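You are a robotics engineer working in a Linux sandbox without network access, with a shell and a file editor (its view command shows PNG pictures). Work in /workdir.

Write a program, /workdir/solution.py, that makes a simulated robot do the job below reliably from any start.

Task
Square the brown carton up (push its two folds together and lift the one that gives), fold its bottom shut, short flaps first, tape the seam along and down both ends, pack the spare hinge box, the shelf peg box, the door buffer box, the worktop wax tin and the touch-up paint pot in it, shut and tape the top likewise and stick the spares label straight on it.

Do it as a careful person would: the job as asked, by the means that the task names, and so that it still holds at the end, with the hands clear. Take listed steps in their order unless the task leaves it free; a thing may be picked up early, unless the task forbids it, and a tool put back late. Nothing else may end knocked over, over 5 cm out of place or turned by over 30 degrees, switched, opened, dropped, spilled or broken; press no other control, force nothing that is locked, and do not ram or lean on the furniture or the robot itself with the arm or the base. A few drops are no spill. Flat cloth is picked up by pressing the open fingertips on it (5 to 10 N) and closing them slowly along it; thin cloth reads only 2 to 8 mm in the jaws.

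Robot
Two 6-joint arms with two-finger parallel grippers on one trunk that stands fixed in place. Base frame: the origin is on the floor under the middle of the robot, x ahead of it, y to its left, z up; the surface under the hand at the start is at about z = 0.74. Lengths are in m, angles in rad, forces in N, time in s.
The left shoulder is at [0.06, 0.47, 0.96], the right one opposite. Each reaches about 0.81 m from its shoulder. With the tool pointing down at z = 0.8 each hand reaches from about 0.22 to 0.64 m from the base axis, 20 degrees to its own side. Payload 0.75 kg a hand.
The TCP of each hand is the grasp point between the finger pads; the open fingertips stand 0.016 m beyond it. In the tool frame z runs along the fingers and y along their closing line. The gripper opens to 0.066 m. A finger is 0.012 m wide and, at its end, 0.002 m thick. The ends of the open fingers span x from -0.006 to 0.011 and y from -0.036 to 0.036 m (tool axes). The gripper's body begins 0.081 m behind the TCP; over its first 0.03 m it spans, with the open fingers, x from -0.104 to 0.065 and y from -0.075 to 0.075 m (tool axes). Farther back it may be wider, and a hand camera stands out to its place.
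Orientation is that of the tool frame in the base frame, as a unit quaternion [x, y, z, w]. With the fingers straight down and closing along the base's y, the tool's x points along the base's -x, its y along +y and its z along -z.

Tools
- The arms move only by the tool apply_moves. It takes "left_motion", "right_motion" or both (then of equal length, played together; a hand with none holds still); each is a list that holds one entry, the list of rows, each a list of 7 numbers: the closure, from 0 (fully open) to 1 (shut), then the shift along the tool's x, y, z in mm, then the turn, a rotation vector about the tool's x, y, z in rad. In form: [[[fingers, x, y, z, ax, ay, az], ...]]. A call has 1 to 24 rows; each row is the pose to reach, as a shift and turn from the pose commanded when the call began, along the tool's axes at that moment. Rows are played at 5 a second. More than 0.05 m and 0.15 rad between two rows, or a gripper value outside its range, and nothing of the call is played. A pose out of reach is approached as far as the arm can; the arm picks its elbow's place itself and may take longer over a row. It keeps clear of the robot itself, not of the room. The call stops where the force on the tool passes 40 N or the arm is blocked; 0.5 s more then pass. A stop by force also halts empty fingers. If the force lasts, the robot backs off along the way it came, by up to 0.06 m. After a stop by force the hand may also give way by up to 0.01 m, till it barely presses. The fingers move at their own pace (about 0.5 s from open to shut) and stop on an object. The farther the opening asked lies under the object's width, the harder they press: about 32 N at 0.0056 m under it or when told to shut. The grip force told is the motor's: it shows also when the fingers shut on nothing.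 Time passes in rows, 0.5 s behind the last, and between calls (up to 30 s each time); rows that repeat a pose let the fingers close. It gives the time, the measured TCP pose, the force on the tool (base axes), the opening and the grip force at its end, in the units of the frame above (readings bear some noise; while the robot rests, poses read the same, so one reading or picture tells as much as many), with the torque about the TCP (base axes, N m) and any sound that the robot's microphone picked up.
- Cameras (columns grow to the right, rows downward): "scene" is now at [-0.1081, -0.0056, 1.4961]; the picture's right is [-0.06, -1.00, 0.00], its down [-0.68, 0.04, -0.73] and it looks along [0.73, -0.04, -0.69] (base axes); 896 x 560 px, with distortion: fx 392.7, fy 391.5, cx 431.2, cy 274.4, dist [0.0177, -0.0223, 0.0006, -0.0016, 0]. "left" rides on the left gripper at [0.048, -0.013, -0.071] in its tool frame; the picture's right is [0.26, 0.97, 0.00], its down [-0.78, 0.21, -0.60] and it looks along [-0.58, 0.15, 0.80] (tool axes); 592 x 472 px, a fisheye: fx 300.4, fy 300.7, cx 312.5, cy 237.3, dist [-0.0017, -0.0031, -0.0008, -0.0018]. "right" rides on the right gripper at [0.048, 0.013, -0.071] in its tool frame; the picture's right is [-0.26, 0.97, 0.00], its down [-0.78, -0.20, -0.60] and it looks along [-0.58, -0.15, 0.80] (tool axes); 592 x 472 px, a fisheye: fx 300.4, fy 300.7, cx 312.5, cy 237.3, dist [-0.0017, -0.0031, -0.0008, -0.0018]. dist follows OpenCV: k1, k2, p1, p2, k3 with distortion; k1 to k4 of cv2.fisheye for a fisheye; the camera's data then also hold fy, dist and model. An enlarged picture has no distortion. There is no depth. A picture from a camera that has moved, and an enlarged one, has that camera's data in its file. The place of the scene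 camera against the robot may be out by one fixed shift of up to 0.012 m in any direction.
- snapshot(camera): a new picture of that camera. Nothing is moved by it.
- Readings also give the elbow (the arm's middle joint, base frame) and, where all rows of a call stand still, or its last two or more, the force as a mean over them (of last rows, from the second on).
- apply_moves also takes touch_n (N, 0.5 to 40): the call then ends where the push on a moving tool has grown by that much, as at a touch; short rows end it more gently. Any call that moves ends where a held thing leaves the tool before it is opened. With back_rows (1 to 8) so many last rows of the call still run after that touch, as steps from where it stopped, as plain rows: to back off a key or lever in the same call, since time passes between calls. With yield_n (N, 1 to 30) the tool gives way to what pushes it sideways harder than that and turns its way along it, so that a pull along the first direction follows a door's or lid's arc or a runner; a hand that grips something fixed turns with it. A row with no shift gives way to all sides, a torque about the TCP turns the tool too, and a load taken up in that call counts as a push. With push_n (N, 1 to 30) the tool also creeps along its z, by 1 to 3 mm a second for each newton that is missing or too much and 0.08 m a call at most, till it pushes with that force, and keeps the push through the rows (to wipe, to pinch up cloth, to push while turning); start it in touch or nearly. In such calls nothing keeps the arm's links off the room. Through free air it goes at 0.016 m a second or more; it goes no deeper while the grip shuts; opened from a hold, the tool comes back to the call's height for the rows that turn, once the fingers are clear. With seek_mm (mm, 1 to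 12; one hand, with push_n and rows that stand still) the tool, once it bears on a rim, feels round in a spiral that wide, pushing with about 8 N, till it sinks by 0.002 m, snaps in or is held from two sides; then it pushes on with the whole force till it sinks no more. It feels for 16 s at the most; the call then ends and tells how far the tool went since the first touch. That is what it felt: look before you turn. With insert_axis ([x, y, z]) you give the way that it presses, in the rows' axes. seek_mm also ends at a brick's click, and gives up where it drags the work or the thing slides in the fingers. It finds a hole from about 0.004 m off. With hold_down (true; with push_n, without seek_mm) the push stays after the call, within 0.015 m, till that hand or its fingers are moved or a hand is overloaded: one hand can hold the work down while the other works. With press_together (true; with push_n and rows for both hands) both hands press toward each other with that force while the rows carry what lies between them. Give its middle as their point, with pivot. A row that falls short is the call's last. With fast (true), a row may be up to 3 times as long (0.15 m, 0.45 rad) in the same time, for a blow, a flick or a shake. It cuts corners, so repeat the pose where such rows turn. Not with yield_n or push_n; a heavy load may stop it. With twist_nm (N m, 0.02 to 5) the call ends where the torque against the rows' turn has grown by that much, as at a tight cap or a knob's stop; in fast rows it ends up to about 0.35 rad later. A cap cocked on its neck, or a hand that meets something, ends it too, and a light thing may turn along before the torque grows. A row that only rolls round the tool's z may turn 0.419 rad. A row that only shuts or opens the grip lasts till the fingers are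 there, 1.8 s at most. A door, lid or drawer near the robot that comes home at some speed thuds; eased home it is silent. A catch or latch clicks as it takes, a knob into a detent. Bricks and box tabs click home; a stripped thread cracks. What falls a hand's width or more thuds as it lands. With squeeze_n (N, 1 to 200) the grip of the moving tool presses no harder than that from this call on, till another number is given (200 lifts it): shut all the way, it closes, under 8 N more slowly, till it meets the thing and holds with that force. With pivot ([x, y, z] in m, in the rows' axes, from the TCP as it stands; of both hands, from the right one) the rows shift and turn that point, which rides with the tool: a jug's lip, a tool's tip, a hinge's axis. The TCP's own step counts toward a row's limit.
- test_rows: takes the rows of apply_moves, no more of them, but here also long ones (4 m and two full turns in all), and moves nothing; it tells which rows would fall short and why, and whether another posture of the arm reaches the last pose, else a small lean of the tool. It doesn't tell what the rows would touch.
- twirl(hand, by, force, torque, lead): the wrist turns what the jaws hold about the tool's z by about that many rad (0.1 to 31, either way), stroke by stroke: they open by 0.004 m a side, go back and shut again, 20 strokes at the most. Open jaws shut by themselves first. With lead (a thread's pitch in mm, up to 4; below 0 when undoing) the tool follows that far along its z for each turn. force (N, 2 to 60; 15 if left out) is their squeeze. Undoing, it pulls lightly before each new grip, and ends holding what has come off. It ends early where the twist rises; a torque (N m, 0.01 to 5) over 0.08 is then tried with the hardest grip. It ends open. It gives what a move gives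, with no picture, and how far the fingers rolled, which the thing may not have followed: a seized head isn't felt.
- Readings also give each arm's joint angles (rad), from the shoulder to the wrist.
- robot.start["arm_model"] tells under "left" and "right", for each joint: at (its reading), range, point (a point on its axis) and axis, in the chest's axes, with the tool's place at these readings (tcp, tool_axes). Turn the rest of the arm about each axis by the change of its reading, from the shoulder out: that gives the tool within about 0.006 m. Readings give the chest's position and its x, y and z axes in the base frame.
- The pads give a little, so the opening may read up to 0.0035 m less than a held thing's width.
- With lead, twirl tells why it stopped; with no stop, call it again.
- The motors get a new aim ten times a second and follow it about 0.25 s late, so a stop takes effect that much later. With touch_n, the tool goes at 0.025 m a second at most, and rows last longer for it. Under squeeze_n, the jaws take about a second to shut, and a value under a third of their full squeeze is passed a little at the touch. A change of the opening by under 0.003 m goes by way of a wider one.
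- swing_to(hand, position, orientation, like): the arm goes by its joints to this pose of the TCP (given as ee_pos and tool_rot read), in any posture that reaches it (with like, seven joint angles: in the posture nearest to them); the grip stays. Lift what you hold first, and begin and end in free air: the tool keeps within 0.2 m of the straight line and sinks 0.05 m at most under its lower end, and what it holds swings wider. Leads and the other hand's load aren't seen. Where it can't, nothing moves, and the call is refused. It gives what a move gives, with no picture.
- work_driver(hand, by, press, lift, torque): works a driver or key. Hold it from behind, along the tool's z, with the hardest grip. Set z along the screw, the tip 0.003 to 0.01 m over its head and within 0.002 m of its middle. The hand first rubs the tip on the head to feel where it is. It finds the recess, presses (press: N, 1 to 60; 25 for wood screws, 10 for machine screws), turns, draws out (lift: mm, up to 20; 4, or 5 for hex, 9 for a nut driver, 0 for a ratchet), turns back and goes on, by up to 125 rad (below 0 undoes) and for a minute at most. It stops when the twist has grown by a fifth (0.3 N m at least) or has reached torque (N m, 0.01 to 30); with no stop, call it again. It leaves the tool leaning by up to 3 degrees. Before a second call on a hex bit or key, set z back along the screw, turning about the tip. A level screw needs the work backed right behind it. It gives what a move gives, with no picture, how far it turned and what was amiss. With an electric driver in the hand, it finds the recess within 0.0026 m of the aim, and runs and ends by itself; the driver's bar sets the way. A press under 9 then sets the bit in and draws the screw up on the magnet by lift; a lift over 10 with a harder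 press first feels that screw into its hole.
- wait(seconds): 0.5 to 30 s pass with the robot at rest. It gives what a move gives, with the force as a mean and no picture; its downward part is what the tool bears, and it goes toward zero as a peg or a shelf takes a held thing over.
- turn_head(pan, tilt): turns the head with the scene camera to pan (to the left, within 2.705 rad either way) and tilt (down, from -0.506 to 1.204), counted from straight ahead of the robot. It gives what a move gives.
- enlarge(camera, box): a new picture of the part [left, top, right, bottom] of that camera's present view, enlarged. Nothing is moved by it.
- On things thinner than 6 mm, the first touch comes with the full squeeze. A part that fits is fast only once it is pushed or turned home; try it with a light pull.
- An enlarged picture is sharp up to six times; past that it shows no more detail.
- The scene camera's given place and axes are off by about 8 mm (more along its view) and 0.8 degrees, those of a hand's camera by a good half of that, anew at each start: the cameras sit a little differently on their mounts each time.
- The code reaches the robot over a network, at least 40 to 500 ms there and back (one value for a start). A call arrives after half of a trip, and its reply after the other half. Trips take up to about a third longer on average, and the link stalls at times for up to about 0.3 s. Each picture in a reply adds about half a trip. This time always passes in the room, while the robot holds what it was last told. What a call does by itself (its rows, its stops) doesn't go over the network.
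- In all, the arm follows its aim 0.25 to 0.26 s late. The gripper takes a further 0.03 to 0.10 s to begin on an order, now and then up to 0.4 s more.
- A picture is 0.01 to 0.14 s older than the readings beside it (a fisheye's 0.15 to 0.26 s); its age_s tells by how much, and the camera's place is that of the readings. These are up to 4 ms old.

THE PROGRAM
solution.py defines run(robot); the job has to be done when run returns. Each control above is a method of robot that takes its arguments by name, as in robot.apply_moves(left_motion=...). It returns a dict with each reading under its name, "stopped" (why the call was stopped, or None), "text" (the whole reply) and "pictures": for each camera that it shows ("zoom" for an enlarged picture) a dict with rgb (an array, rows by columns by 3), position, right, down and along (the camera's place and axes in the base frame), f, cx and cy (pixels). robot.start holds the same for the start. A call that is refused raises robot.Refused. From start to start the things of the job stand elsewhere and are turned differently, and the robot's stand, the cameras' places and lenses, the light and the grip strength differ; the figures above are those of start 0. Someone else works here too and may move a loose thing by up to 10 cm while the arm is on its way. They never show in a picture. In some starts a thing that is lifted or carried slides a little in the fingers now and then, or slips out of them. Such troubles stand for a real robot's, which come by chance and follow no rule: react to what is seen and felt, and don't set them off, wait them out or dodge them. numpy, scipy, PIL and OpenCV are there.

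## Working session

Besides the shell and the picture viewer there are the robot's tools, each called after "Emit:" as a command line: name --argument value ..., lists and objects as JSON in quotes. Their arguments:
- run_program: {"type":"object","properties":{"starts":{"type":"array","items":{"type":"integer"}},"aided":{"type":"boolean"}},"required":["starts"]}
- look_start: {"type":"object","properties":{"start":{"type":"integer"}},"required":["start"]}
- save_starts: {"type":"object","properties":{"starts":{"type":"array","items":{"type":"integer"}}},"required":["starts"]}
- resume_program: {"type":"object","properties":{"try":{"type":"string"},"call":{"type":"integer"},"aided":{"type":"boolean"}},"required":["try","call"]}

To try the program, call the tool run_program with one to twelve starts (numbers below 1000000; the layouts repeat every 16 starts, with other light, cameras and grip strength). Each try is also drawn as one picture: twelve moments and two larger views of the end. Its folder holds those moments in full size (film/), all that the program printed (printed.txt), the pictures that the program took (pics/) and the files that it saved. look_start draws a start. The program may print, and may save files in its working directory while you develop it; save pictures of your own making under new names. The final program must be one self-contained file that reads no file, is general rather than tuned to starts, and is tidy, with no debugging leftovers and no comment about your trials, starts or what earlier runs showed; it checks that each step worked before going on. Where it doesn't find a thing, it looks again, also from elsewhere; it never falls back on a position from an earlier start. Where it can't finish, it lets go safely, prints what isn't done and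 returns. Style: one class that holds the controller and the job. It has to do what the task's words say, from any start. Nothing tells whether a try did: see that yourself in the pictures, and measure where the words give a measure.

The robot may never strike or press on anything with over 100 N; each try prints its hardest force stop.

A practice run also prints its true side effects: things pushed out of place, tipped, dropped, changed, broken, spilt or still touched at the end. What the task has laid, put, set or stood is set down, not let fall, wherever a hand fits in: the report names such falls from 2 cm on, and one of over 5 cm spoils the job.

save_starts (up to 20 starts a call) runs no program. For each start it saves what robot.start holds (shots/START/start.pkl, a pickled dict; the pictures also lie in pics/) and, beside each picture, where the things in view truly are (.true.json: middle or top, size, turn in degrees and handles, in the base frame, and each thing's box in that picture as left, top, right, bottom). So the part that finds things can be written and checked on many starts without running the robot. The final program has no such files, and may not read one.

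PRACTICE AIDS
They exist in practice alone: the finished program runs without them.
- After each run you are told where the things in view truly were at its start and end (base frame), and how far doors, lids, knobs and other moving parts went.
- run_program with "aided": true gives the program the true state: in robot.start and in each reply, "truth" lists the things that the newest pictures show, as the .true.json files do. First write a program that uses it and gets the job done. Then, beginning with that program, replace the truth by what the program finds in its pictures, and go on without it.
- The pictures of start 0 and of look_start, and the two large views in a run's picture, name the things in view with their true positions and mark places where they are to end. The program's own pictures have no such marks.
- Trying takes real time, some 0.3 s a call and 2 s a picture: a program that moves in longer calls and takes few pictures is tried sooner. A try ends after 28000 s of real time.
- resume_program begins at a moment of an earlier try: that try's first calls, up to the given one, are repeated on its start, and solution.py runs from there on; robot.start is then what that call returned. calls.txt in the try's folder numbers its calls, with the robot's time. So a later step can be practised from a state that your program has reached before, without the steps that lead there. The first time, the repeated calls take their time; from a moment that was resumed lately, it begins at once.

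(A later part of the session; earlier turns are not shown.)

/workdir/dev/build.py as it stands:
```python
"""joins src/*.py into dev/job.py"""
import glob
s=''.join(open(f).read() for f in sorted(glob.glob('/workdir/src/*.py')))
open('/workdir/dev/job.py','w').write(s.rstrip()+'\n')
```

```bash
cd /workdir; cat src/75_tape.py
```

```text
    # ---- the tape ----

    def gun_pose(self, roller, pitch, ahead):
        """The tool pose that brings the held gun's roller to a point, its nose pitched down by so many degrees."""
        u, v = dipped(ahead, pitch), dipped(ahead, pitch - 90)
        return along(pose(roller, np.column_stack([u, v, np.cross(u, v)])), -ROLLER) @ self.held["right"].grip

    def note_grip(self, grip):
        self.held["right"].grip = grip
        self.load["right"] = (4.5, np.c_[put(inverse(grip), GUN_BALLS[:, :3]), GUN_BALLS[:, 3]])
        self.nose["right"] = put(inverse(grip), ROLLER)

    def take_gun(self):
        """Lift the tape gun by its handle, and see how it hangs."""
        self.find_gun()
        home = self.gun if self.gun_home is None else self.gun_home
        dips = (31, 36, 41, 46, 51) if self.carton.height == INVERTED else (41, 36, 46, 51, 56)
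        paths = [[shift(self.gun @ grip, 0.07 * Z), self.gun @ grip, home @ grip]
                 for grip in (tool(GUN_GRIP + ahead * X, dipped(X, dip), Y) for ahead, dip in product((0, 0.012), dips))]
        _, T, back = self.choose("right", paths, 0, (*GUN_PARTS, "left"), near=0.008)
        self.closure["right"] = 0.0
        self.travel("right", [shift(T, 0.07 * Z), T])
        if not still_there(self.look(put(self.gun, ROLL), 0.14), "bluish", put(self.gun, drum(0.072, 0) + ROLL + 0.024 * Z)):
            raise Trouble("the tape gun has moved")
        self.go("right", T, step=0.01)
        self.grip(1, "right")
        if not 0.012 < self.gap("right") < 0.03:
            self.grip(0, "right")
            raise Trouble("the tape gun is not in the jaws")
        for name in GUN_PARTS:
            del self.things[name]
        self.held["right"] = SimpleNamespace(name="tape gun", home=back, opening=0)
        self.gun_home = home
        self.note_grip(inverse(self.gun) @ T)
        self.by("right", 0.16 * Z, step=0.02)
        self.see_gun()

    def gun_seat(self):
        """Where the middle of the gun's grip is on the tool."""
        return along(inverse(self.held["right"].grip), GUN_GRIP)

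    def fit_gun(self, spread):
        """A view of the held gun, how far off its seat the edges of its side plate and its roll show it, and the fit."""
        arcs = [drum(diameter, 0)[2:17] + ROLL - 0.025 * Z for diameter in (0.106, 0.072)]
        lines = dashes([edge for line in (GUN_PLATE, *arcs) for edge in zip(line, line[1:])]) - GUN_GRIP
        seat = self.at("right") @ self.gun_seat()
        view = self.look(put(seat, [0.13, 0, 0]), 0.19)
        view.hidden[:] = False
        return view, *fit_edges(view, lambda rows: np.array([put(seat @ nudge(row), lines) for row in rows]), np.zeros(6), spread)

    def see_gun(self):
        """Find how the gun sits in the jaws, from views of it in a few poses."""
        seat, plate, sights = self.gun_seat(), GUN_PLATE - GUN_GRIP, []
        for yaw in (45, 15, 65, 30):
            with suppress(NoRoom):
                self.travel("right", self.choose("right", [[self.gun_pose(np.array([0.5, y, z]), 55, heading(rad(yaw)))]
                                                           for y, z in product((-0.15, -0.25, -0.35), (0.98, 1.03))]))
                (view, off, fit), T = self.fit_gun([0.008, 0.006, 0.008, 0.05, 0.25, 0.06]), self.at("right")
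                if fit > 0.3:
                    sights.append((view, T, project(view, put(T @ seat @ nudge(off), plate)), plate))
            if len(sights) > 1:
                S, misfit = fit_outline(sights, [seat], np.array([0.003, 0.001, 0.003, 0.02, 0.08, 0.02]))
                if misfit < 0.003:
                    return self.note_grip(inverse(along(S, -GUN_GRIP)))
        raise Trouble("the tape gun is not to be seen in the hand")

    def follow_gun(self):
        """Take note of how far the gun has swung sideways in the jaws."""
        _, off, fit = self.fit_gun([0.004, 0.002, 0.001, 0.1, 0.25, 0.15])
        if fit > 0.3 and abs(off[4]) > 0.02:
            self.note_grip(inverse(along(self.gun_seat() @ nudge(off * [0, 0, 0, 0, 0.8, 0]), -GUN_GRIP)))

    def return_gun(self):
        home = self.held["right"].home
        self.set_down("right", [shift(home, 0.08 * Z), home])
        self.nose["right"], self.gun, self.gun_home = TIP * Z, self.gun_home, None
        self.note_gun()

    def tape_path(self, marks):
        f, yaw = self.frame()[1], self.carton.row[2]
        return [self.gun_pose(self.top() + (x * f + z * Z) / 1000, pitch, heading(yaw + rad(skew))) for x, z, pitch, skew, _, _ in marks]

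    def roll_tape(self, marks, effort=1.0):
        """Lead the roller along marks, and tell what was heard meanwhile."""
        self.heard, f = "", self.frame()[1]
        self.go("right", self.tape_path(marks), [effort * (ahead * f + up * Z) for *_, ahead, up in marks], step=0.006, turn=0.04)
        return self.heard

    def start_tape(self):
        """Press the roller on the far wall till the roll is heard to give, and go up over the edge; tells if the tape held."""
        self.roll_tape(TAPE_OVER[1:])
        for effort, higher in ((1, 0), (1.25, 4), (1.5, 8)):
            self.follow_gun()
            marks = [(x, z + higher, *rest) for x, z, *rest in TAPE_IN]
            if "rip" in self.roll_tape(TAPE_OVER[1:] + marks, effort):
                heard = self.roll_tape(TAPE_UP, effort)
                self.follow_gun()
                return "rip" in heard + self.roll_tape(TAPE_ON) and "snap" not in heard + self.heard
            self.roll_tape(marks[:1] + TAPE_OVER[1:])
        raise Trouble("the tape does not catch")

    def hold_aside(self):
        """The left hand leaves the seam, and holds the carton beside it."""
        (_, f, n), T = self.frame(), self.aim["left"]
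        aside = shift(T, 0.06 * n + 0.05 * f)
        self.go("left", [shift(T, 0.03 * Z + 0.03 * n), shift(aside, 0.03 * Z), shift(aside, 0.005 * Z)], step=0.012)
        self.go("left", aside, push=-24 * Z, step=0.004)

    def is_taped(self):
        """Whether tape shows all along the seam and down the near wall."""
        view, f = self.find_folded_carton(), self.frame()[1]
        seam = sample(coloured(view, "tape"), project(view, self.top() + np.linspace(0.114, -0.114, 20)[:, None] * f))
        leg = self.top() - (LENGTH + BOARD) * f - np.linspace(0.014, 0.038, 9)[:, None] * Z
        return seam.mean() > 0.9 and sample(coloured(view, "shaded tape"), project(view, leg)).mean() > 0.8

    def tape_seam(self):
        """Tape up the far wall, along the seam and down the near wall, while the left hand holds the flaps."""
        self.insist(self.take_gun, partial(self.withdraw, "right"))
        self.see_carton(0.008, 3, 2)
        self.travel("right", self.tape_path(TAPE_OVER + TAPE_IN + TAPE_UP + TAPE_ON + TAPE_OFF))
        self.go("left", self.aim["left"], push=-22 * Z)
        held = self.start_tape()
        self.hold_aside()
        self.roll_tape(TAPE_OFF)
        self.by("left", 0.04 * Z + 0.03 * self.frame()[2], step=0.012)
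        self.return_gun()
        if not (self.is_taped() and held):
            raise Trouble("the tape does not run along the seam and down both ends")
```

```bash
cd /workdir; cat src/40_eyes.py src/50_goods.py
```

```text
    # ---- looking ----

    def look(self, middle, half):
        """An enlarged view of what lies within half of a point."""
        correction = nudge(self.camera_error, WORK)
        whole = SimpleNamespace(**{**vars(self.scene), "eye": correction @ self.scene.eye})
        middle = np.asarray(middle, float)
        size = np.minimum(half * pixels_per_metre(whole, middle) * np.array([1, 0.8]), np.divide(whole.size, 2))
        centre = np.clip(project(whole, middle), size, whole.size - size)
        box = np.r_[centre - size, centre + size].round().astype(int).tolist()
        picture = self.call("enlarge", camera="scene", box=box)["pictures"]["zoom"]
        view = view_of(picture)
        view.eye, view.rgb, view.fields = correction @ view.eye, picture["rgb"], {}
        view.tones = tones(view.rgb) - self.table_tones
        solid = cv2.morphologyEx(coloured(view, "dark").astype(np.uint8), cv2.MORPH_OPEN, np.ones((9, 9)))
        view.hidden = cv2.dilate(solid, np.ones((9, 9))) > 0
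        return view

    def park(self, *hands):
        for hand in hands or HANDS:
            if np.linalg.norm(self.aim[hand][:3, 3] - PARKS[hand]) > 0.01:
                self.travel(hand, tool(PARKS[hand], -Z, Y))

    def face(self, pan):
        self.call("turn_head", pan=pan, tilt=TILT)
        picture = self.call("snapshot", camera="scene")["pictures"]["scene"]
        self.scene = view_of(picture)
        return picture["rgb"]

    def face_table(self):
        self.things["leaflet"] = (pose([0.85, -0.3, 0.9]), np.array([0.27, 0.4, 0.2]))
        self.things["unseen"] = (pose([0.5, 0, TABLE]), np.array([0.5, 1, 0.08]))
        self.park()
        spots = np.mgrid[0.35:0.55:0.01, -0.5:0.3:0.01, TABLE:1].reshape(3, -1).T
        self.table_tones = np.median(sample(tones(self.face(PAN)), project(self.scene, spots)), axis=0)

    def showing(self, hand, low, high, least_dip):
        """A free pose, between two heights, in which the camera sees both fingertips, if there is one."""
        side, eye = 1 if hand == "left" else -1, self.scene.eye[:3, 3]
        for _ in range(3000):
            x, y, z, dip, yaw, roll = self.rng.uniform([self.edge + 0.04, -0.15, low, least_dip, -120, -120],
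                                                       [0.55, self.left_edge - 0.05 if side > 0 else 0.6, high, 90, 30, 120])
            T = tip([x, side * y, z], dipped(heading(rad(side * yaw)), dip), heading(rad(side * yaw + 90)))
            T = resting(turned(T, T[:3, 2], rad(roll), T[:3, 3]), z)
            room, track = best_track(hand, [shift(T, 0.05 * Z), T])
            if room > 0.3 and np.linalg.norm(T[:3, 3] - SHOULDER[hand]) > 0.38 * (low == TABLE) and (self.clearances(hand, track, 0).min(axis=0)[1:] > 0.025).all():
                middles, radii = arm_balls(hand, track[-1:], hand_balls(0)[4:])
                rays = np.array([unit(end - eye) for end in finger_ends(T)])
                apart = np.linalg.norm(np.cross(middles[0, :, None] - eye, rays), axis=-1) - radii[:, None]
                if apart.min() > 0.012 and (middles[0, :, 2] - radii).min() > TABLE + 0.012:
                    return T

    def calibrate(self, count, touch):
        """Show the fingertips to the camera, in the air or on the table, and find its errors and those of the joints."""
        for k, hand in enumerate(HANDS):
            self.grip(0, hand)
            shown = sum(arm == k for arm, _ in self.touches) if touch else 0
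            for _ in range(2 * count):
                T = self.showing(hand, *((TABLE, TABLE, 65) if touch else (0.85, 1.02, 15))) if shown < count else None
                if T is None:
                    break
                self.travel(hand, [shift(T, 0.05 * Z), T] if touch else T)
                with suppress(Trouble):
                    if touch and self.touch_table(hand, T):
                        self.touches.append((k, self.joints(hand) - self.offset[hand]))
                view = self.look(T[:3, 3], 0.11)
                marks = finger_marks(view, self.at(hand), self.gap(hand))
                view = SimpleNamespace(eye=inverse(nudge(self.camera_error, WORK)) @ view.eye, f=view.f, centre=view.centre)
                self.sightings += [(k, self.joints(hand) - self.offset[hand], view, *mark) for mark in marks]
                if touch:
                    self.go(hand, shift(T, 0.05 * Z))
                shown += bool(marks)
            self.park(hand)
        errors, misfit = fit_errors(self.sightings, self.touches)
        if misfit > 0.002 or len(self.sightings) < 20:
            raise Trouble("the arms and the camera do not agree")
        self.camera_error = errors[12:]
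        for hand, offset in zip(HANDS, errors.reshape(3, 6)):
            self.offset[hand], self.q[hand] = offset, self.q[hand] + offset - self.offset[hand]
            self.aim[hand] = forward(hand, self.q[hand])

    def refine_calibration(self):
        self.calibrate(3, True)
        self.survey()

    def touch_table(self, hand, T):
        """Lower the fingertips in small steps till they meet the table."""
        self.go(hand, shift(T, 0.01 * Z), step=0.015)
        free = self.now[hand + "_ft_force"][2]
        for depth in (-0.005, 0, 0.004, 0.009, 0.014):
            self.go(hand, shift(T, -depth * Z), step=0.0025)
            if self.now[hand + "_ft_force"][2] > free + 10 or depth > 0 and self.lag(hand)[2] > 0.003:
                return True
        return False

    def survey(self):
        """Find everything on the table; what the carton now hides counts as standing where it was last seen."""
        self.park()
        if self.carton.height is None:
            self.find_furniture()
        finders = {name: partial(self.find_good, name) for name in GOODS if name not in self.packed}
        for name, find in {**finders, "label feeder": self.find_label, "tape gun": self.find_gun}.items():
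            with suppress(Trouble if name in self.things else ()):
                find()
        if min(self.bend(LEFT), self.bend(RIGHT)) > 40:
            self.find_folded_carton()
        else:
            self.find_carton([150 if self.carton.height else 0] * 4)
        self.things.pop("unseen", None)

    def find_furniture(self):
        """The table's near and left edges, and the leaflet that stands at its back."""
        view = self.look([0.5, -0.1, TABLE], 0.7)
        spots = np.mgrid[0.2:0.42:0.002, -0.6:0.3:0.01, TABLE:1].transpose(1, 2, 3, 0)[:, :, 0]
        wood = (np.abs(sample(view.tones, project(view, spots))) < [0.12, 0.15, 0.2]).all(axis=-1)
        self.edge = np.median(spots[np.cumsum(wood - 0.5, axis=0).argmin(axis=0), 0, 0])
        spots = np.mgrid[0.36:0.75:0.01, 0.335:0.55:0.005, TABLE:1].transpose(1, 2, 3, 0)[:, :, 0]
        strips = np.median(sample(view.tones, project(view, spots)), axis=0)
        self.left_edge = spots[0, np.argmax(np.r_[np.abs(strips[3:] - strips[:-3]).max(axis=1), 1] > 0.06), 1] + 0.01
        feet = [sight(view, pixels, TABLE) for pixels in blobs(coloured(view, "white"), 3, 300)]
        feet = [p[(p[:, 0] > 0.4) & (p[:, 0] < 0.85) & (np.abs(p[:, 1] + 0.25) < 0.45)] for p in feet]
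        feet = [p for p in feet if len(p) > 300 and np.ptp(p[:, 1]) > 0.22]
        if feet:
            points = min(feet, key=lambda p: p[:, 0].min())
            depths = {yaw: points @ heading(yaw) for yaw in rad(np.arange(-40, 41))}
            yaw = max(depths, key=lambda yaw: (depths[yaw] < depths[yaw].min() + 0.015).sum())
            local = put(inverse(flat([0, 0, 0], yaw)), points[depths[yaw] < depths[yaw].min() + 0.02])
            middle = put(flat([0, 0, 0], yaw), [local[:, 0].min() + 0.1, (local[:, 1].min() + local[:, 1].max()) / 2, 0.87])
            self.things["leaflet"] = (flat(middle, yaw), np.array([0.1, np.ptp(local[:, 1]) / 2 + 0.005, 0.13]))

    def patches(self, colour, z, around=-0.12):
        """The places on the table, and off the leaflet, where a colour shows at some height."""
        view = self.look([0.48, around, TABLE], 0.66)
        places = [sight(view, pixels.mean(axis=0), z) for pixels in blobs(coloured(view, colour), 3, (0.012 * pixels_per_metre(view, WORK)) ** 2)]
        return [p for p in places if self.edge - 0.03 < p[0] < 0.8 and -0.9 < p[1] < 0.6 and box_distance(*self.things["leaflet"], p) > 0][:4]

    def search(self, name, colour, z, fit, half):
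        """Look for a thing where it was last seen, then at each patch of its colour, then with the arms away and the head turned."""

        def places():
            if name in self.things:
                yield self.things[name][0][:3, 3]
            yield from self.patches(colour, z)
            self.park()
            for pan, around in ((PAN + 0.5, 0.2), (PAN - 0.4, -0.45)):
                self.face(pan)
                yield from self.patches(colour, z, around)

        scene = self.scene
        try:
            for place in places():
                view = self.look(place, half)
                scale = pixels_per_metre(view, place)
                for join in (0.005, 0.03):
                    for pixels in blobs(coloured(view, colour), join * scale, (0.015 * scale) ** 2)[:3]:
                        found = fit(view, pixels, sight(view, pixels.mean(axis=0), z))
                        if found is not None:
                            return found
        finally:
            if self.scene is not scene:
                self.face(PAN)
        raise Trouble(f"the {name} is not to be seen")

    def find_good(self, name):
        colour, size, is_round = GOODS[name]
        solid = drum(size[0], size[2]) if is_round else block(size)

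        def fit(view, pixels, middle):
            whole, best, least = with_print(view, pixels, pixels_per_metre(view, middle)), None, 0.003
            banded = [(with_band(view, whole, middle), [0, 1, 2])] if is_round else []
            for seen, order in [(whole, [0, 1, 2]), *banded, (whole, [0, 2, 1]), (whole, [1, 2, 0])]:
                corners, upright = solid[:, order], is_round and order[2] == 2
                starts = [flat([*middle[:2], TABLE + size[order[2]] / 2], k * np.pi / 4) for k in range(1 if upright else 4)]
                T, misfit = fit_outline([(view, np.eye(4), seen, corners)], starts, LEVEL_DOUBT)
                if misfit < least:
                    best, least = SimpleNamespace(T=T, size=size[order], corners=corners, round=upright), misfit - 0.001
                if least < 0.0003:
                    break
            return best

        good = self.goods[name] = self.search(name, colour, TABLE + size[2] / 2, fit, 0.13)
        self.things[name] = (good.T, good.size / 2)
        return good

    def find_label(self):
        """The label on its feeder; its x axis points into the feeder."""

        def fit(view, pixels, middle):
            starts = [flat(middle, yaw) for yaw in (-0.5, 0, 0.5)]
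            T, misfit = fit_outline([(view, np.eye(4), pixels, block(LABEL))], starts, LEVEL_DOUBT)
            return flat(T[:3, 3], wrap(yaw_of(T), np.pi)) if misfit < 0.003 else None

        self.label = self.search("label feeder", "white", TABLE + 0.075, fit, 0.15)
        self.things["label feeder"] = (along(self.label, [0.0145, 0, -0.037]), np.array([0.0715, 0.06, 0.039]))

    def find_gun(self):
        def fit(view, pixels, middle):
            scale = pixels_per_metre(view, middle)
            blue = blobs(coloured(view, "bluish"), 2, (0.03 * scale) ** 2)
            away = [sight(view, part.mean(axis=0), middle[2]) - middle for part in blue]
            hubs, handles = ([k for k, d in enumerate(away) if near < np.linalg.norm(d) < far] for near, far in ((0, 0.06), (0.09, 0.17)))
            if hubs and handles:
                parts = [(pixels, drum(0.106, 0.05) + ROLL), (blue[hubs[0]], drum(0.072, 0) + ROLL + 0.024 * Z),
                         (blue[handles[0]], block([0.124, 0.02, 0.03]) + HANDLE)]
                start = along(flat(middle, np.arctan2(*-away[handles[0]][1::-1]) - 0.2), -ROLL * [1, 1, 0])
                T, misfit = fit_outline([(view, np.eye(4), *part) for part in parts], [start], LEVEL_DOUBT)
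                return T if misfit < 0.003 else None

        self.gun = self.search("tape gun", "tape", TABLE + 0.029, fit, 0.24)
        self.note_gun()

    def note_gun(self):
        for name, (middle, half) in GUN_PARTS.items():
            self.things[name] = (along(self.gun, middle), np.array(half))

    # ---- the goods ----

    def grips(self, good, depth=0.022, leans=None):
        """Tool poses in the frame of a good that hold it across its short side, leaning ahead and aside."""
        leans = leans or [(lean, aside) for aside in (0, 14, -14) for lean in (0, 15, -15, 30, -30, 42, -42, 52, -52)]
        yaws = rad(np.arange(0, 360, 20)) if good.round else (0, np.pi)
        height = max(good.size[2] / 2 - depth, 0.007 - good.size[2] / 2)
        grips = []
        for (lean, aside), yaw in product(leans, yaws):
            end = height * Z + 0.007 * np.tan(rad(lean)) * heading(yaw)
            T = along(tip(end, dipped(heading(yaw), 90 - lean), heading(yaw + np.pi / 2)), [-0.003, 0, 0])
            grips.append(turned(T, heading(yaw), rad(aside), height * Z))
        return grips

    def way_to(self, hand, name, grips):
        """The way down to a good by the best of some grips, and the closure of the jaws for it."""
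        good = self.goods[name]
        opening = max(0, 1 - (good.size[1] + 0.018) / JAW)
        paths = [[shift(T, 0.045 * Z), T] for T in (good.T @ grip for grip in grips)]
        return self.choose(hand, paths, opening, (name, *HANDS), near=0.012), opening

    def pick(self, hand, name, grips):
        """Lift a good by the best of some grips; gives the grip."""
        good = self.goods[name]
        (above, T), opening = self.way_to(hand, name, grips)
        self.closure[hand] = opening
        self.travel(hand, [above, T])
        if not still_there(self.look(good.T[:3, 3], 0.1), GOODS[name][0], put(good.T, good.corners)):
            raise Trouble(f"the {name} has moved")
        for height in (good.size[2] / 2, 0):
            self.go(hand, shift(T, height * Z), step=0.008)
            if self.lag(hand)[2] > 0.011:
                raise Trouble(f"the fingers came down on the {name}")
        self.grip(1, hand)
        if abs(self.gap(hand) + 0.0015 - good.size[1]) > 0.006:
            self.grip(opening, hand)
            raise Trouble(f"the {name} is not in the jaws")
        grip = inverse(good.T) @ T
        del self.things[name]
        self.held[hand] = SimpleNamespace(name=name, home=T, opening=opening)
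        self.load[hand] = (0.8, np.array([[*inverse(grip)[:3, 3], np.linalg.norm(good.size[:2]) / 2]]))
        self.go(hand, above, step=0.015)
        return grip

    def set_down(self, hand, path):
        """Bring what a hand holds along a path to rest, let go, and go back the same way."""
        self.travel(hand, path)
        if self.gap(hand) < 0.01:
            raise Slip(f"the {self.held[hand].name} has slipped out")
        self.go(hand, path[1:-1] + [shift(path[-1], 0.012 * Z)], step=0.015)
        self.go(hand, shift(path[-1], -0.002 * Z), step=0.004)
        del self.load[hand]
        self.grip(self.held.pop(hand).opening, hand)
        self.go(hand, path[-2::-1], step=0.015)

    def free_spots(self, name, xs, ys):
        """Places on the table with room for a good and for fingers round it, the roomiest first."""
        spots = np.array([(x, y, TABLE + self.goods[name].size[2] / 2) for y in ys for x in xs if x > self.edge + 0.05])
        room = np.min([box_distance(*box, spots) for other, box in self.things.items() if other != name], axis=0)
        room = np.minimum(room, (self.left_edge - spots[:, 1]) / 2 + 0.028)
        order = np.argsort(-np.minimum(room, 0.085), kind="stable")
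        return spots[order[room[order] > 0.05]][:12]

    def shift_good(self, hand, name, goals, depth=0.022):
        """Carry a good to one of some poses on the table; from under a tilted one the fingers draw out lengthwise."""
        good = self.goods[name]
        grip = self.pick(hand, name, self.grips(good, depth))
        paths = [[shift(T @ grip, 0.045 * Z) if T[2, 2] > 0.99 else along(T @ grip, -0.05 * Z), T @ grip] for T in goals]
        balls = self.load.pop(hand)
        try:
            path = self.choose(hand, paths, self.held[hand].opening, near=0.012)
        finally:
            self.load[hand] = balls
        good.T = path[-1] @ inverse(grip)
        self.set_down(hand, path)
        self.things[name] = (good.T, good.size / 2)

    def right_good(self, name):
        """Find a good; one that has fallen on its side is first tilted till it tips on to its base."""
        for _ in range(3):
            good = self.find_good(name)
            if good.size[2] == GOODS[name][1][2]:
                return good
            lean, (x, y) = np.arctan2(*good.size[1:]) + rad(13), good.T[:2, 3]
            tilts = [nudge(np.array([0, 0, 0, side * lean, 0, 0])) for side in (1, -1)]
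            rise = -put(tilts[0], good.corners)[:, 2].min() - good.size[2] / 2
            hand, ys = ("left", np.arange(0.1, 0.47, 0.02)) if y > 0 else ("right", np.arange(-0.3, 0.06, 0.02))
            spots = self.free_spots(name, np.arange(0.3, 0.52, 0.02), sorted(ys, key=lambda other: abs(other - y)))
            self.shift_good(hand, name, [flat(spot + rise * Z, yaw) @ tilt for spot, yaw, tilt
                                         in product(spots[:5], rad(np.arange(0, 360, 30)), tilts)], 0.013)
            self.park(hand)
        raise Trouble(f"the {name} does not stay on its base")

    def free_good(self, name):
        """Draw a good away from its neighbours with a fingertip on its top."""
        good = self.find_good(name)
        middle, near = good.T[:3, 3], np.arange(-0.06, 0.061, 0.015)
        touches = [resting(tip(middle, dipped(heading(yaw), dip), roll * heading(yaw + np.pi / 2)), middle[2] + good.size[2] / 2, 0)
                   for dip, yaw, roll in product((75, 60, 45), rad([45, -45, 90, 0, -90]), (1, -1))]
        hand = "left" if middle[1] > 0.03 else "right"
        path = self.choose(hand, [[shift(T, 0.04 * Z), T, shift(T, spot - middle), shift(T, spot - middle + 0.04 * Z)]
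                                  for spot in self.free_spots(name, middle[0] + near, middle[1] + near)[:4] for T in touches],
                           1, (name,), near=0.008)
        self.closure[hand] = 1.0
        self.travel(hand, path)
        self.go(hand, [path[1], *path[1:], path[3]], step=0.006, push=np.outer([0, -5, -5, 0, 0], Z))
        self.park(hand)

    def clear_away(self, name):
        """Stand a good to the left of where the carton is worked on."""

        def places(xs, ys):
            return [flat(spot, yaw) for spot in self.free_spots(name, xs, ys) for yaw in rad(np.arange(0, 360, 45))]

        good = self.right_good(name)
        if good.T[1, 3] - good.size[0] / 2 > 0.1:
            return
        try:
            self.way_to("left", name, self.grips(good))
        except NoRoom:
            self.park("left")
            self.shift_good("right", name, places(np.arange(0.27, 0.44, 0.02), (0.04, 0.02, 0.06, 0, 0.08, -0.02)))
            self.park("right")
            self.find_good(name)
        self.shift_good("left", name, places(np.arange(0.28, 0.62, 0.02), np.arange(0.19, 0.47, 0.02)))

    def clear_table(self):
        """Clear all goods away, from the left on; one that is hemmed in waits for the others."""
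        waiting = sorted((name for name in GOODS if name not in self.packed), key=lambda name: -self.goods[name].T[1, 3])
        for turn in range(4):
            for name in list(waiting):
                with suppress(NoRoom):
                    if turn > 1:
                        self.free_good(name)
                    self.attempt(self.clear_away, name)
                    waiting.remove(name)
        self.park()
```

```bash
cd /workdir; cat src/80_pack.py src/90_job.py; cat dev/dev.py
```

```text
    # ---- packing ----

    def berth(self, name, offset=(1, 1, 1)):
        """Where a good is to stand, lying across the carton."""
        floor = flat([*self.carton.row[:2], TABLE + 2 * BOARD + GOODS[name][1][2] / 2], self.carton.row[2])
        return floor @ flat(BERTHS[name] * offset, np.pi / 2)

    def packing_paths(self, name, grip):
        """The ways down into the carton to a good's berth, with the good either way round."""
        berth = shift(self.berth(name), -self.drift * self.frame()[1])
        way = [shift(self.berth(name, (0.7, 0.7, 0)), 0.2 * Z), shift(berth, 0.045 * Z), berth]
        turn = np.pi / 2 - np.arctan2(grip[1, 1], grip[0, 1])
        return [[T @ flat([0, 0, 0], turn + half) @ grip for T in way] for half in (0, np.pi)]

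    def packing_grips(self, name):
        """The grips with which the right hand can bring a good to its berth."""
        good = self.goods[name]
        choices = [self.grips(good, 0.016, [(lean, 0)]) for lean in (0, 12, -12, 22, -22, 30)]
        scores = [max(self.rate("right", path, 1 - good.size[1] / JAW, ("carton", *HANDS), 0.012)
                      for path in self.packing_paths(name, grips[0])) for grips in choices]
        if max(scores) <= 0:
            raise NoRoom(f"no way into the carton for the {name}")
        return [grip for grips, score in zip(choices, scores) if score > 0.8 * max(scores) for grip in grips]

    def pack(self, name):
        """Put a good in the carton; the left hand first brings it within reach of the right if need be."""
        self.right_good(name)
        grips = self.packing_grips(name)
        try:
            self.way_to("right", name, grips)
        except NoRoom:
            self.hand_over(name, grips)
        grip = self.pick("right", name, grips)
        self.see_carton(0.008, 3)
        load = self.load.pop("right")
        path = self.choose("right", self.packing_paths(name, grip), 1 - self.goods[name].size[1] / JAW, ("carton",), near=0.012)
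        self.load["right"] = load
        self.goods[name].T = path[-1] @ inverse(grip)
        self.held["right"].opening = 1 - (self.goods[name].size[1] + 0.01) / JAW
        self.travel("right", path)
        self.see_carton(0.006, 2)
        self.set_down("right", path)
        self.check_berth(name)

    def check_berth(self, name):
        """See that a good stands at its berth, by the far and right edges of its top, and aim better for the next."""
        view, (colour, size, _) = self.find_carton(), GOODS[name]
        berth, (_, f, n) = self.berth(name), self.frame()
        scale = pixels_per_metre(view, berth[:3, 3])
        for pixels in blobs(coloured(view, colour) & outline(view, put(berth, block(size)), 0.02), 0.005 * scale, (0.015 * scale) ** 2):
            top = sight(view, pixels, berth[2, 3] + size[2] / 2) - berth[:3, 3]
            ahead, aside = np.percentile(top @ f, 99.5) - size[1] / 2, np.percentile(top @ n, 0.5) + size[0] / 2
            if max(abs(ahead), abs(aside)) < 0.014:
                self.drift += 0.6 * ahead
                self.packed.append(name)
                return self.note_carton()
        raise Trouble(f"the {name} is not at its place in the carton")

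    def hand_over(self, name, grips):
        """The left hand stands a good where the right can take it by one of some grips."""
        good, goals = self.goods[name], []
        for spot, yaw in product(self.free_spots(name, np.arange(0.29, 0.44, 0.02), (0.04, 0.02, 0.06, 0)), rad(np.arange(0, 180, 30))):
            paths = [[shift(T, 0.045 * Z), T] for T in (flat(spot, yaw) @ grip for grip in grips[::1 + 2 * good.round])]
            if len(goals) < 12 and any(self.rate("right", path, 0, (name, *HANDS), 0.012) > 0.7 for path in paths):
                goals += [flat(spot, yaw), flat(spot, yaw + np.pi)]
        self.shift_good("left", name, goals)
        self.park("left")
        self.find_good(name)

    # ---- the label ----

    def take_label(self):
        """Peel the label off its feeder by the end that stands out; gives the way its jaws face and their slant to it."""
        self.find_label()
        d, front = self.label[:3, 0], put(self.label, -LABEL[0] / 2 * X)
        paths = [[tip(front + x * d + z * Z, dipped(heading(yaw_of(self.label) + rad(slant)), dip), roll * Z)
                  for x, z in ((-0.03, 0.012), (0.015, 0), (-0.09, 0.036), (-0.09, 0.14))]
                 for slant, dip, roll in product((0, -12, -24, -36), (20, 25, 30), (1, -1))]
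        path = self.choose("left", paths, 0.55, ("label feeder",), near=0.01)
        self.closure["left"] = 0.55
        self.travel("left", path)
        if not still_there(self.look(front, 0.16), "white", put(self.label, block(LABEL))):
            raise Trouble("the label has moved")
        self.go("left", path[1], step=0.006)
        self.grip(1, "left")
        self.go("left", path[2], step=0.006)
        self.go("left", path[3], step=0.015)
        return np.sign(path[0][2, 1]), np.arctan2(path[0][1, 2], path[0][0, 2]) - yaw_of(self.label)

    def on_label(self, x, z=0.0):
        """A point over the middle line of the label's place beside the tape, x from its near end."""
        _, f, n = self.frame()
        return self.top() + 0.043 * n + (x - LABEL[0] / 2) * f + z * Z

    def bring_label(self, roll, slant):
        """Hold the label over its place; gives the way down."""
        self.see_carton(0.008, 3)
        path = [tip(self.on_label(x, z), dipped(heading(self.carton.row[2] + slant), dip), roll * Z)
                for x, z, dip in ((0.024, 0.12, 30), (0.024, 0.07, 30), (0.018, 0.045, 28), (0.015, 0.025, 25), (0.015, 0.01, 22))]
        self.travel("left", path)
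        self.see_carton(0.006, 2)
        return path

    def lay_label(self):
        """Lay the label along the carton; the right hand pins it there before the left lets go."""
        hold = self.take_label()
        self.load["left"] = (0, np.array([[0, 0, 0.05, 0.04], [0, 0, 0.09, 0.04]]))
        path, f = self.insist(partial(self.bring_label, *hold), self.find_carton), self.frame()[1]
        del self.load["left"]
        self.go("left", path[1:], step=0.006)
        self.dab(self.on_label(0.09), False)
        self.grip(0.8, "left")
        self.go("left", [shift(path[-1], 0.004 * Z - 0.04 * f), shift(path[-1], 0.05 * Z - 0.07 * f)], step=0.006)
        self.by("right", 0.03 * Z, step=0.01)
        self.park("left")

    def label_skew(self):
        """By how much the label on the carton's top is turned against its edges; None if it is not there."""
        view = self.find_carton()
        scale, yaw = pixels_per_metre(view, self.top()), self.carton.row[2]
        for pixels in blobs(coloured(view, "white") & outline(view, self.lid(), 0.01), 0.005 * scale, (0.045 * scale) ** 2):
            start = flat(sight(view, pixels.mean(axis=0), self.top()[2]), yaw)
            T, _ = fit_outline([(view, np.eye(4), pixels, block(LABEL))], [start], LEVEL_DOUBT)
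            return abs(wrap(yaw_of(T) - yaw, np.pi / 2))

    def dab(self, point, lift):
        _, f, n = self.frame()
        touches = [resting(tip(point, dipped(way, dip), roll * n), point[2], 0.04)
                   for way, dip, roll in product((f, -f), (90, 80, 70), (1, -1))]
        path = self.choose("right", [[shift(T, 0.04 * Z), T] for T in touches], 0.4, ("carton", *FLAPS), near=0.01)
        self.closure["right"] = 0.4
        self.travel("right", path)
        self.go("right", [shift(path[1], 0.008 * Z), path[1]] + [path[0]] * lift, step=0.006, push=[0 * Z, -6 * Z] + [0 * Z] * lift)

    # ---- the job ----

    def release(self, hand):
        """Put back what a hand still holds, and draw it back."""
        with suppress(Trouble):
            self.settle(hand)
            held = self.held.get(hand)
            if held and self.gap(hand) > 0.01:
                self.by(hand, 0.03 * Z, step=0.012)
                self.set_down(hand, [shift(held.home, 0.06 * Z), held.home])
        self.held.pop(hand, None)
        self.load.pop(hand, None)
        self.nose[hand] = TIP * Z
        with suppress(Trouble):
            self.grip(min(self.closure[hand], 0.6), hand)
        with suppress(Trouble):
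            if np.linalg.norm(self.at(hand)[:3, 3] - PARKS[hand]) > 0.03:
                self.back_off(hand)

    def withdraw(self, *hands):
        for hand in hands or HANDS[::-1]:
            self.release(hand)
        self.park(*hands)

    def insist(self, step, remedy, tries=3):
        """Do a part of a step; after trouble, apply a remedy and try again."""
        for _ in range(tries - 1):
            try:
                return step()
            except Trouble as trouble:
                print(f"Once more, because {trouble}.")
                remedy()
        return step()

    def attempt(self, step, *arguments, tries=4):
        """Do a step; after trouble, draw back, look at everything anew and try again."""
        for count in range(tries):
            try:
                if count:
                    self.survey()
                return step(*arguments)
            except Trouble as trouble:
                print(f"Drawing back, because {trouble}.")
                with suppress(Trouble):
                    self.withdraw()
                if count == tries - 1 or count and isinstance(trouble, NoRoom):
                    raise

    def get_ready(self):
        """Learn the errors of the arms and the camera, find everything and make room."""
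        self.face_table()
        self.insist(partial(self.calibrate, 12, False), self.withdraw)
        self.insist(self.survey, self.withdraw)
        self.attempt(self.refine_calibration)
        self.clear_table()
        self.attempt(self.refine_calibration)

    def open_carton(self):
        if self.carton.height is None:
            if self.carton.row[3] == FLAT:
                self.lay_ready()
            if self.carton.row[3] < rad(32):
                self.push_folds()
            self.stand_up()
        self.square()

    def shut_and_tape(self):
        self.slide(WORK, WORK_YAW, 0.025)
        self.square()
        self.shut_short_flaps()
        self.slide(WORK, WORK_YAW)
        self.shut_long_flaps()
        self.tape_seam()

    def stand_upright(self):
        self.slide((max(0.4, self.edge + 0.11), -0.19), rad(10))
        if self.carton.height == INVERTED:
            self.turn_over()
        self.spread_long_flaps()

    def label_carton(self):
        self.slide((0.42, -0.12), 0)
        if self.label_skew() is None:
            self.lay_label()
        for x in (0.06, 0.035, 0.01, 0.104):
            self.dab(self.on_label(x), True)
        skew = self.label_skew()
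        if skew is None or skew > rad(8):
            raise Trouble("the label does not lie straight on the carton")

    def work(self):
        """Do the whole job, or tell what is left of it."""
        plan = [("squaring the carton up", self.open_carton), ("shutting and taping its bottom", self.shut_and_tape),
                ("standing it upright", self.stand_upright), *[(f"packing the {name}", self.pack, name) for name in GOODS],
                ("shutting and taping its top", self.shut_and_tape), ("sticking the label on", self.label_carton)]
        try:
            self.get_ready()
            while plan:
                self.attempt(*plan[0][1:])
                del plan[0]
            print("The carton is packed, taped and labelled.")
        except Trouble as trouble:
            with suppress(Trouble):
                self.withdraw()
            print(f"Stopped because {trouble}. Not done: {', '.join(step[0] for step in plan)}.")


def run(robot):
    Packer(robot).work()
"""development wrapper round job.Packer: state per call, truth, debug pictures"""
import sys,os,glob,pickle,json,time; sys.path.insert(0,'/workdir/dev')
import build
from job import *
import job
np.set_printoptions(precision=4,suppress=True,linewidth=170)
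from base import project as proj0
D=np.radians
class Dev(Packer):
    verbose=False
    SKIP=('robot','now','n','_v')
    def __init__(s,robot,resume=None):
        s.n=0; s.truth={}; s.st={}
        Packer.__init__(s,robot); s.settruth(robot.start)
        if resume and robot.start['clock']>0:
            s.n=resume[1]; st={}
            with open(glob.glob(f'/workdir/runs/{resume[0]}*/state.pkl')[0],'rb') as fh:
                while True:
                    try: k,v=pickle.load(fh); st[k]=v
                    except Exception: break
            for k in sorted(st):
                if k<s.n:
                    with open('state.pkl','ab') as g: pickle.dump((k,st[k]),g)
            s.__dict__.update(pickle.loads(st[s.n]))
    def settruth(s,r):
        if isinstance(r.get('truth'),list):
            s.truth={t['name']:t for t in r['truth']}; s.st.setdefault('seen',{}).update(s.truth)
    def save(s):
        with open('state.pkl','ab') as f: pickle.dump((s.n,pickle.dumps({'_now':{k:v for k,v in s.now.items() if k not in('pictures','truth')},**{k:v for k,v in s.__dict__.items() if k not in s.SKIP and k!='_now'}})),f)
    def call(s,name,**kw):
        s.n+=1
        try: r=Packer.call(s,name,**kw)
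        except NoRoom: s.n-=1; raise
        if name in('snapshot','enlarge'): s.settruth(r)
        s.save()
        if s.__class__.watch and name in('apply_moves','wait') and 'travel' not in [f.function for f in __import__('inspect').stack(0)]:
            now=s.now; s.view(s.__class__.watch[0],s.__class__.watch[1],True); s.now=now; fr=[sys._getframe(k) for k in range(1,8) if len(__import__('inspect').stack(0))>k]
            fr=next((f for f in fr if f.f_code.co_name not in('play','move','go','by','grip','call','wrapped')),fr[-1]); s.brief(f'{fr.f_code.co_name[:6]}:{fr.f_lineno}')
        return r
    watch=None; split=False
    def gun_truth(s):
        t=s.truth.get('blue tape gun'); G0=s.at('right')@inverse(s.held['right'].grip)
        if not t or 'handles' not in t: return None
        c=np.array(t['centre']); h=np.array(t['handles'][0])
        def res(x):
            R=Rotation.from_rotvec(x).as_matrix()@G0[:3,:3]
            return np.r_[(R@[-0.0943,-0.0168,-0.004]-(h-c))/0.0005,wrap(np.arctan2(R[1,0],R[0,0])-D(t['yaw']))/0.008*np.hypot(R[0,0],R[1,0]),(np.arccos(np.clip(R[2,2],-1,1))-D(t['tilt']))/0.008]
        return pose(c,Rotation.from_rotvec(least_squares(res,np.zeros(3)).x).as_matrix()@G0[:3,:3])
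    def rollers(s):
        _,f,n=s.frame(); A=np.array([f,n,Z]); o=''; O=s.top(); t=s.truth.get('brown carton')
        for tag,G in (('est',s.at('right')@inverse(s.held['right'].grip)),('true',s.gun_truth())):
            if G is None: continue
            if tag=='true' and t:
                f=min((k*heading(D(t['yaw'])) for k in (1,-1)),key=lambda v:-v@f); n=np.cross(Z,f); A=np.array([f,n,Z]); c=np.array(t['centre'])
                O=min((c+k*(WIDTH+BOARD/2)*n for k in (1,-1)),key=lambda v:np.linalg.norm(v-O)); O[2]=s.top()[2]
            o+=f"{tag}{(A@(put(G,ROLLER)-O)*1000).round().astype(int).tolist()}p{np.degrees(np.arctan2(-G[2,0],G[:3,0]@f)):.0f}w{np.degrees(G[:3,2]@f):.0f},{np.degrees(G[2,2]):.0f} ".replace(', ',',')
        return o+f"g{s.gap('right')*1000:.1f}"
    def move(s,paths,push=None,**kw):
        if not s.split or any(isinstance(p,np.ndarray) for p in paths.values()): return Packer.move(s,paths,push=push,**kw)
        n=min(len(p) for p in paths.values()); F={h:np.broadcast_to((push or {}).get(h,0.0),(len(p),3)) for h,p in paths.items()}
        for k in range(0,n,s.split): Packer.move(s,{h:p[k:min(k+s.split,n)] for h,p in paths.items()},push={h:F[h][k:min(k+s.split,n)] for h in paths},**kw)
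    def peek(s,P,way,hands=HANDS):
        """hand camera picture of a point from the side that way points to"""
        for h in hands:
            cam=np.array([0.048,-0.013 if h=='left' else 0.013,-0.071]); out=[]
            for d,az,el,dip,tw,roll in product((0.2,0.26),(0,30,-30,50,-50),(35,50),(80,60,40),(0,50,-50,100,-100),(1,-1)):
                w=heading(np.arctan2(way[1],way[0])+rad(az)); eye=P+d*dipped(w,-el); g=heading(np.arctan2(-w[1],-w[0])+rad(tw))
                T=along(tool(eye,dipped(g,dip),roll*np.cross(Z,g)),-cam)
                if (T[:3,:3]@[-0.58,0,0.8])@unit(P-eye)>0.85: out.append([T])
            try: T=s.choose(h,out,0,near=0.03)
            except NoRoom: continue
            s.closure[h]=0.0; w=Dev.watch; Dev.watch=None; s.travel(h,T); pic=s.call('snapshot',camera=h)['pictures'][h]; d=P-pic['position']
            v=np.array([d@pic['right'],d@pic['down'],d@pic['along']]); r=np.hypot(*v[:2]); uv=v[:2]/r*np.arctan2(r,v[2])*pic['f']+[pic['cx'],pic['cy']]
            s.call('enlarge',camera=h,box=[int(x) for x in (max(uv[0]-130,0),max(uv[1]-100,0),min(uv[0]+130,592),min(uv[1]+100,472))]); s.park(h); Dev.watch=w; return
        print('no peek')
    def ends(s):
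        _,f,n=s.frame()
        for k in (1,-1): s.peek(s.top()+k*0.124*f-0.03*Z,k*f,HANDS[::k])
    def brief(s,tag):
        T=s.truth; c=T.get('brown carton'); inv=s.carton.height!=UPRIGHT; names=('left','front','right','back') if inv else ('right','front','left','back')
        fl=' '.join('-' if v is None else f'{v:.0f}' for v in [T.get(f'brown carton {n} {"bottom" if inv else "top"} flap',{}).get('now') for n in names])
        h=' '.join(f"{h[0]}{(s.lag(h)*1000).round().astype(int).tolist()}F{np.round(s.now[h+'_ft_force']).astype(int).tolist()}".replace(' ','') for h in HANDS if np.linalg.norm(s.aim[h][:3,3]-PARKS[h])>0.02)
        g=T.get('blue tape gun')
        if g and getattr(s.held.get('right'),'name','')=='tape gun' and 'grip' in vars(s.held['right']):
            h=h[h.index('r['):]+' '+s.rollers()
        print(f"{s.n} {tag} {s.carterr()} [{fl}] {h}",*re.findall(r"heard:.*",s.now['text']))
    def look(s,middle,half):
        v=Packer.look(s,middle,half)
        with open('views.pkl','ab') as f: pickle.dump(SimpleNamespace(eye=v.eye,f=v.f,centre=v.centre,size=v.size,table=s.table_tones,n=s.n,truth=s.truth,q={h:s.joints(h) for h in HANDS},gap={h:s.gap(h) for h in HANDS},middle=middle,half=half),f)
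        s._v=v; return v
    def do(s,f,*a):
        try: f(*a); s.mark(f.__name__)
        except Trouble as e:
            import traceback; print('TROUBLE',f.__name__,e,[(t.name,t.lineno) for t in traceback.extract_tb(e.__traceback__)][1:4]); s.show(); s.look(WORK+0.1*Z,0.3); raise SystemExit
    def mark(s,tag): s.save(); print(f'== {tag} [{s.n}]')
    def show(s,tag='',hands=HANDS):
        o=f'[{s.n}] {tag}'
        for h in ([hands] if isinstance(hands,str) else hands):
            o+=f' | {h[0]} {s.at(h)[:3,3].round(3)} e{(s.lag(h)*1000).round(1)} {np.degrees(np.linalg.norm(turn_between(s.at(h),s.aim[h]))):.1f}d F{np.round(s.now[h+"_ft_force"])} g{s.gap(h)*1000:.1f}'
        for l in s.now['text'].split('\n'):
            if not l.startswith(('clock','left_','right_','chest','head pan','left joints','right joints','stops so')) and 'f, cx and cy' not in l: o+=' // '+l
        print(o)
    def view(s,P,half=0.3,quiet=False):
        pic=s.st.get('scenepic')
        if pic is None: pic=s.st['scenepic']={k:v for k,v in s.call('snapshot',camera='scene')['pictures']['scene'].items() if k!='rgb'}
        uv=proj0(pic,P)[0]; w=half*pic['f']/np.linalg.norm(np.array(P)-pic['position']); h=w*0.75
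        z=s.call('enlarge',camera='scene',box=[int(v) for v in (max(uv[0]-w,0),max(uv[1]-h,0),min(uv[0]+w,896),min(uv[1]+h,560))])
        if not quiet: s.tsum()
        return z['pictures']['zoom']
    def tsum(s):
        T=s.truth; g=lambda n:T.get("brown carton "+n,{}).get("now"); c=T.get("brown carton")
        f=lambda e:" ".join(k[0].upper()+str(g(k+" "+e+" flap")) for k in ("left","right","front","back") if g(k+" "+e+" flap") is not None)
        print(f"   T[{s.n}] wall",s.wall(),"| bot",f("bottom"),"| top",f("top"),"|","" if not c else (c["centre"],c["yaw"],c["tilt"]))
    def wall(s):
        g=lambda n:s.truth.get("brown carton "+n,{}).get("now")
        return g("left wall") or g("right wall") or (g("back wall") and round(180-g("back wall"),1))
    def true_things(s):
        for n,t in s.st['seen'].items():
            if 'size' in t and 'centre' in t and not n.startswith('brown') and n!='spares label':
                s.things[n]=(flat(t['centre'],D(t['yaw'])),np.array(t['size'])/2)
    def lying(s):
        t=s.truth['brown carton']; a=heading(D(t['yaw'])); return np.array([*t['centre'][:2],0.74]),a,np.cross(Z,a)
    def choose(s,hand,paths,closure=None,without=(),**kw):
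        try: return Packer.choose(s,hand,paths,closure,without,**kw)
        except Trouble:
            names=['table']+[n for n in s.things if n not in without]+['other']
            for p in paths[:4*s.verbose]:
                room,tr=best_track(hand,p)
                c=None if tr is None else s.clearances(hand,tr,closure,('table',*without)).min(axis=0)
                print('# room',round(room,2),None if tr is None else (len(tr),{n:round(float(v),3) for n,v in zip(names,c) if v<0.01}))
            raise
    def see_carton(s,*a,**k):
        k0=k.get('least',0.2); t0=time.time()
        try: v=Packer.see_carton(s,*a,**k)
        finally:
            v=s.__dict__.pop('_v'); 
            lines=carton_points(carton_lines(v,s.faces(),s.carton.row,s.carton.height),[s.carton.row],s.carton.height)[0]
            s.overlay(v,lines); r=s.carton.row
            print(f'[{s.n}] C {r[0]:.3f} {r[1]:.3f} {np.degrees(r[2]):.0f} {np.degrees(r[3]):.0f} f{edge_fit(v,lines):.2f} {s.carterr()}{s.flaperr()}')
        return v
    def overlay(s,v,lines):
        im=v.rgb.copy()
        for l in project(v,lines): cv2.line(im,tuple((l[0]*16).astype(int)),tuple(((l[0]+0.4*(l[1]-l[0]))*16).astype(int)),(0,255,255),1,cv2.LINE_AA,4)
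        cv2.imwrite(f'o{s.n:04d}.jpg',im[...,::-1])
    def flaperr(s):
        if s.carton.height is None: return ''
        inv=s.carton.height==INVERTED; names=('left','front','right','back') if inv else ('right','front','left','back')
        t=[s.truth.get(f'brown carton {n} {"bottom" if inv else "top"} flap',{}).get('now') for n in names]
        return ' |'+' '.join(f'{np.degrees(b):.0f}/'+('-' if v is None else f'{v:.0f}') for b,v in zip(s.carton.upper,t))
    def carterr(s):
        t=s.truth.get('brown carton')
        if t is None: return '?'
        x,y,yaw,ph=s.carton.row; w=s.wall()
        if s.carton.height is None: return f"e{(x-t['centre'][0])*1000:.0f},{(y-t['centre'][1])*1000:.0f},{np.degrees(yaw)-t['yaw']:.0f} w{w} t{t['tilt']}"
        d=min((np.array([x,y])+k*(WIDTH*heading(yaw+ph)+BOARD/2*heading(yaw+np.pi/2))[:2]-t['centre'][:2] for k in (1,-1)),key=np.linalg.norm)
        return f"e{d[0]*1000:.0f},{d[1]*1000:.0f},{np.degrees(wrap(yaw-D(t['yaw']),np.pi)):.0f} w{w} t{t['tilt']}"
    def report(s):
        for n,(T,h) in s.things.items():
            t=s.st.get('seen',{}).get({'tape gun':'blue tape gun'}.get(n,n))
            if n=='tape gun': T=s.gun
            if n=='label feeder': t=s.st.get('seen',{}).get('spares label'); T=s.label@flat([0,0,0],-np.pi/2)
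            if t and 'centre' in t: print(n[:12],((T[:3,3]-t['centre'])*1000).round(1)[:2],round(float(np.degrees(wrap(yaw_of(T)-D(t['yaw']),np.pi))),1),end='; ')
        print('edge',round(s.edge,3),round(s.left_edge,3),'leaflet',s.things['leaflet'][0][:2,3].round(2),round(np.degrees(yaw_of(s.things['leaflet'][0]))),s.things['leaflet'][1].round(2))
    def true_up(s,h):
        e=s.lag(h); n=s.n; Packer.true_up(s,h)
        if s.n>n: print(f'[{n}] trim {h[0]}',(e*1000).round(),s.n-n,(s.lag(h)*1000).round(),s.q[h][4].round(2))
    def touch_table(s,h,T):
        try: return Packer.touch_table(s,h,T)
        finally: print(f'[{s.n}] touch {h} {T[:2,3].round(2)} z {(finger_ends(s.at(h),s.gap(h))[:,2].min()-0.74)*1000:.1f} lag {s.lag(h)[2]*1000:.1f} F {np.round(s.now[h+"_ft_force"])}')

def full(robot,resume=None,fn=None):
    """whole job; details to log.txt, only troubles printed"""
    import builtins,traceback,dev
    log=open('log.txt','w',buffering=1); s=Dev(robot,resume); t0=time.time(); real=builtins.print
    def quiet(*a,**k): real(*a,**k,file=log)
    def loud(*a,**k):
        e=sys.exc_info()[1]; where=[] if e is None else [f'{t.name}:{t.lineno}' for t in traceback.extract_tb(e.__traceback__) if t.name not in('insist','attempt','work','wrapped','call','play','check_move','move','go')][:5]
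        for f in (log,sys.stdout): real(f'[{s.n}]',*[str(x).split(' Not done')[0][:130] for x in a],*where,file=f)
    dev.print=quiet; job.print=loud
    for name in 'survey clear_table clear_away lay_ready push_folds stand_up square slide shut_short_flaps shut_long_flaps take_gun see_gun tape_seam turn_over spread_long_flaps pack take_label lay_label label_carton'.split():
        def wrapped(self,*a,_f=getattr(Packer,name),_n=name):
            r=_f(self,*a); self.save(); quiet(f'== {_n} {a[0] if _n in("pack","clear_away") else ""} [{self.n}] {time.time()-t0:.0f}s')
            if _n=='survey': self.report()
            if _n=='tape_seam':
                real(f'[{self.n}] tape',self.heard.replace('heard:','|').replace('rip, ','r').replace('rip','r'))
                if Dev.peeks: self.ends(); self.save()
            if _n=='pack' and a[0] in self.truth: quiet((inverse(self.berth(a[0]))@np.r_[self.truth[a[0]]['centre'],1]*1000).round()[:3],self.truth[a[0]].get('tilt'),round(self.drift,4))
            return r
        wrapped.__name__=name; setattr(Dev,name,wrapped)
    try: (fn or Packer.work)(s)
    except Exception: real(f'[{s.n}]',traceback.format_exc()[-700:])
    s.look(WORK+0.05*Z,0.3); real(f'{time.time()-t0:.0f}s real')
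Dev.peeks=True
def tape_log(s,tag):
    _,f,n=s.frame(); Packer.look(s,s.top()+0.05*Z,0.25); t=s.truth.get('brown carton'); F=np.array(s.now['right_ft_force']); d='?'
    if t:
        c=np.array(t['centre']); s.st.setdefault('c0',c); d=f"{(c-s.st['c0'])@f*1000:.0f}"
    print(f"  T{s.n} {tag} {s.rollers()} F{F@f:.0f},{F[2]:.0f} d{d} L{s.lag('left')@f*1000:.0f},{s.now['left_ft_force'][2]:.0f}",s.now['text'].count('short by')*'!',s.heard.replace('heard:','').replace('rip','r').replace(', ','').replace(' ',''))
def roll_logged(s,marks,effort=1.0):
    if marks==TAPE_OVER[1:]: s.st.pop('c0',None)
    heard=''
    for part in ([[m] for m in marks] if Dev.apart else [marks]):
        h=Packer.roll_tape(s,part,effort); heard+=h; tape_log(s,f'{part[-1][0]},{part[-1][1]}')
    s.heard=heard; return heard
def experiment(s):
    Dev.apart=int(np.random.default_rng().integers(2)); job.print('apart' if Dev.apart else 'whole')
    def aside(s): Packer.hold_aside(s); tape_log(s,'aside')
    def follow(s): a=s.rollers(); h=s.heard; Packer.follow_gun(s); s.heard=h; print('  follow',s.n,a,'->',s.rollers())
    Dev.hold_aside=aside; Dev.roll_tape=roll_logged; Dev.follow_gun=follow
    Packer.work(s)
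```

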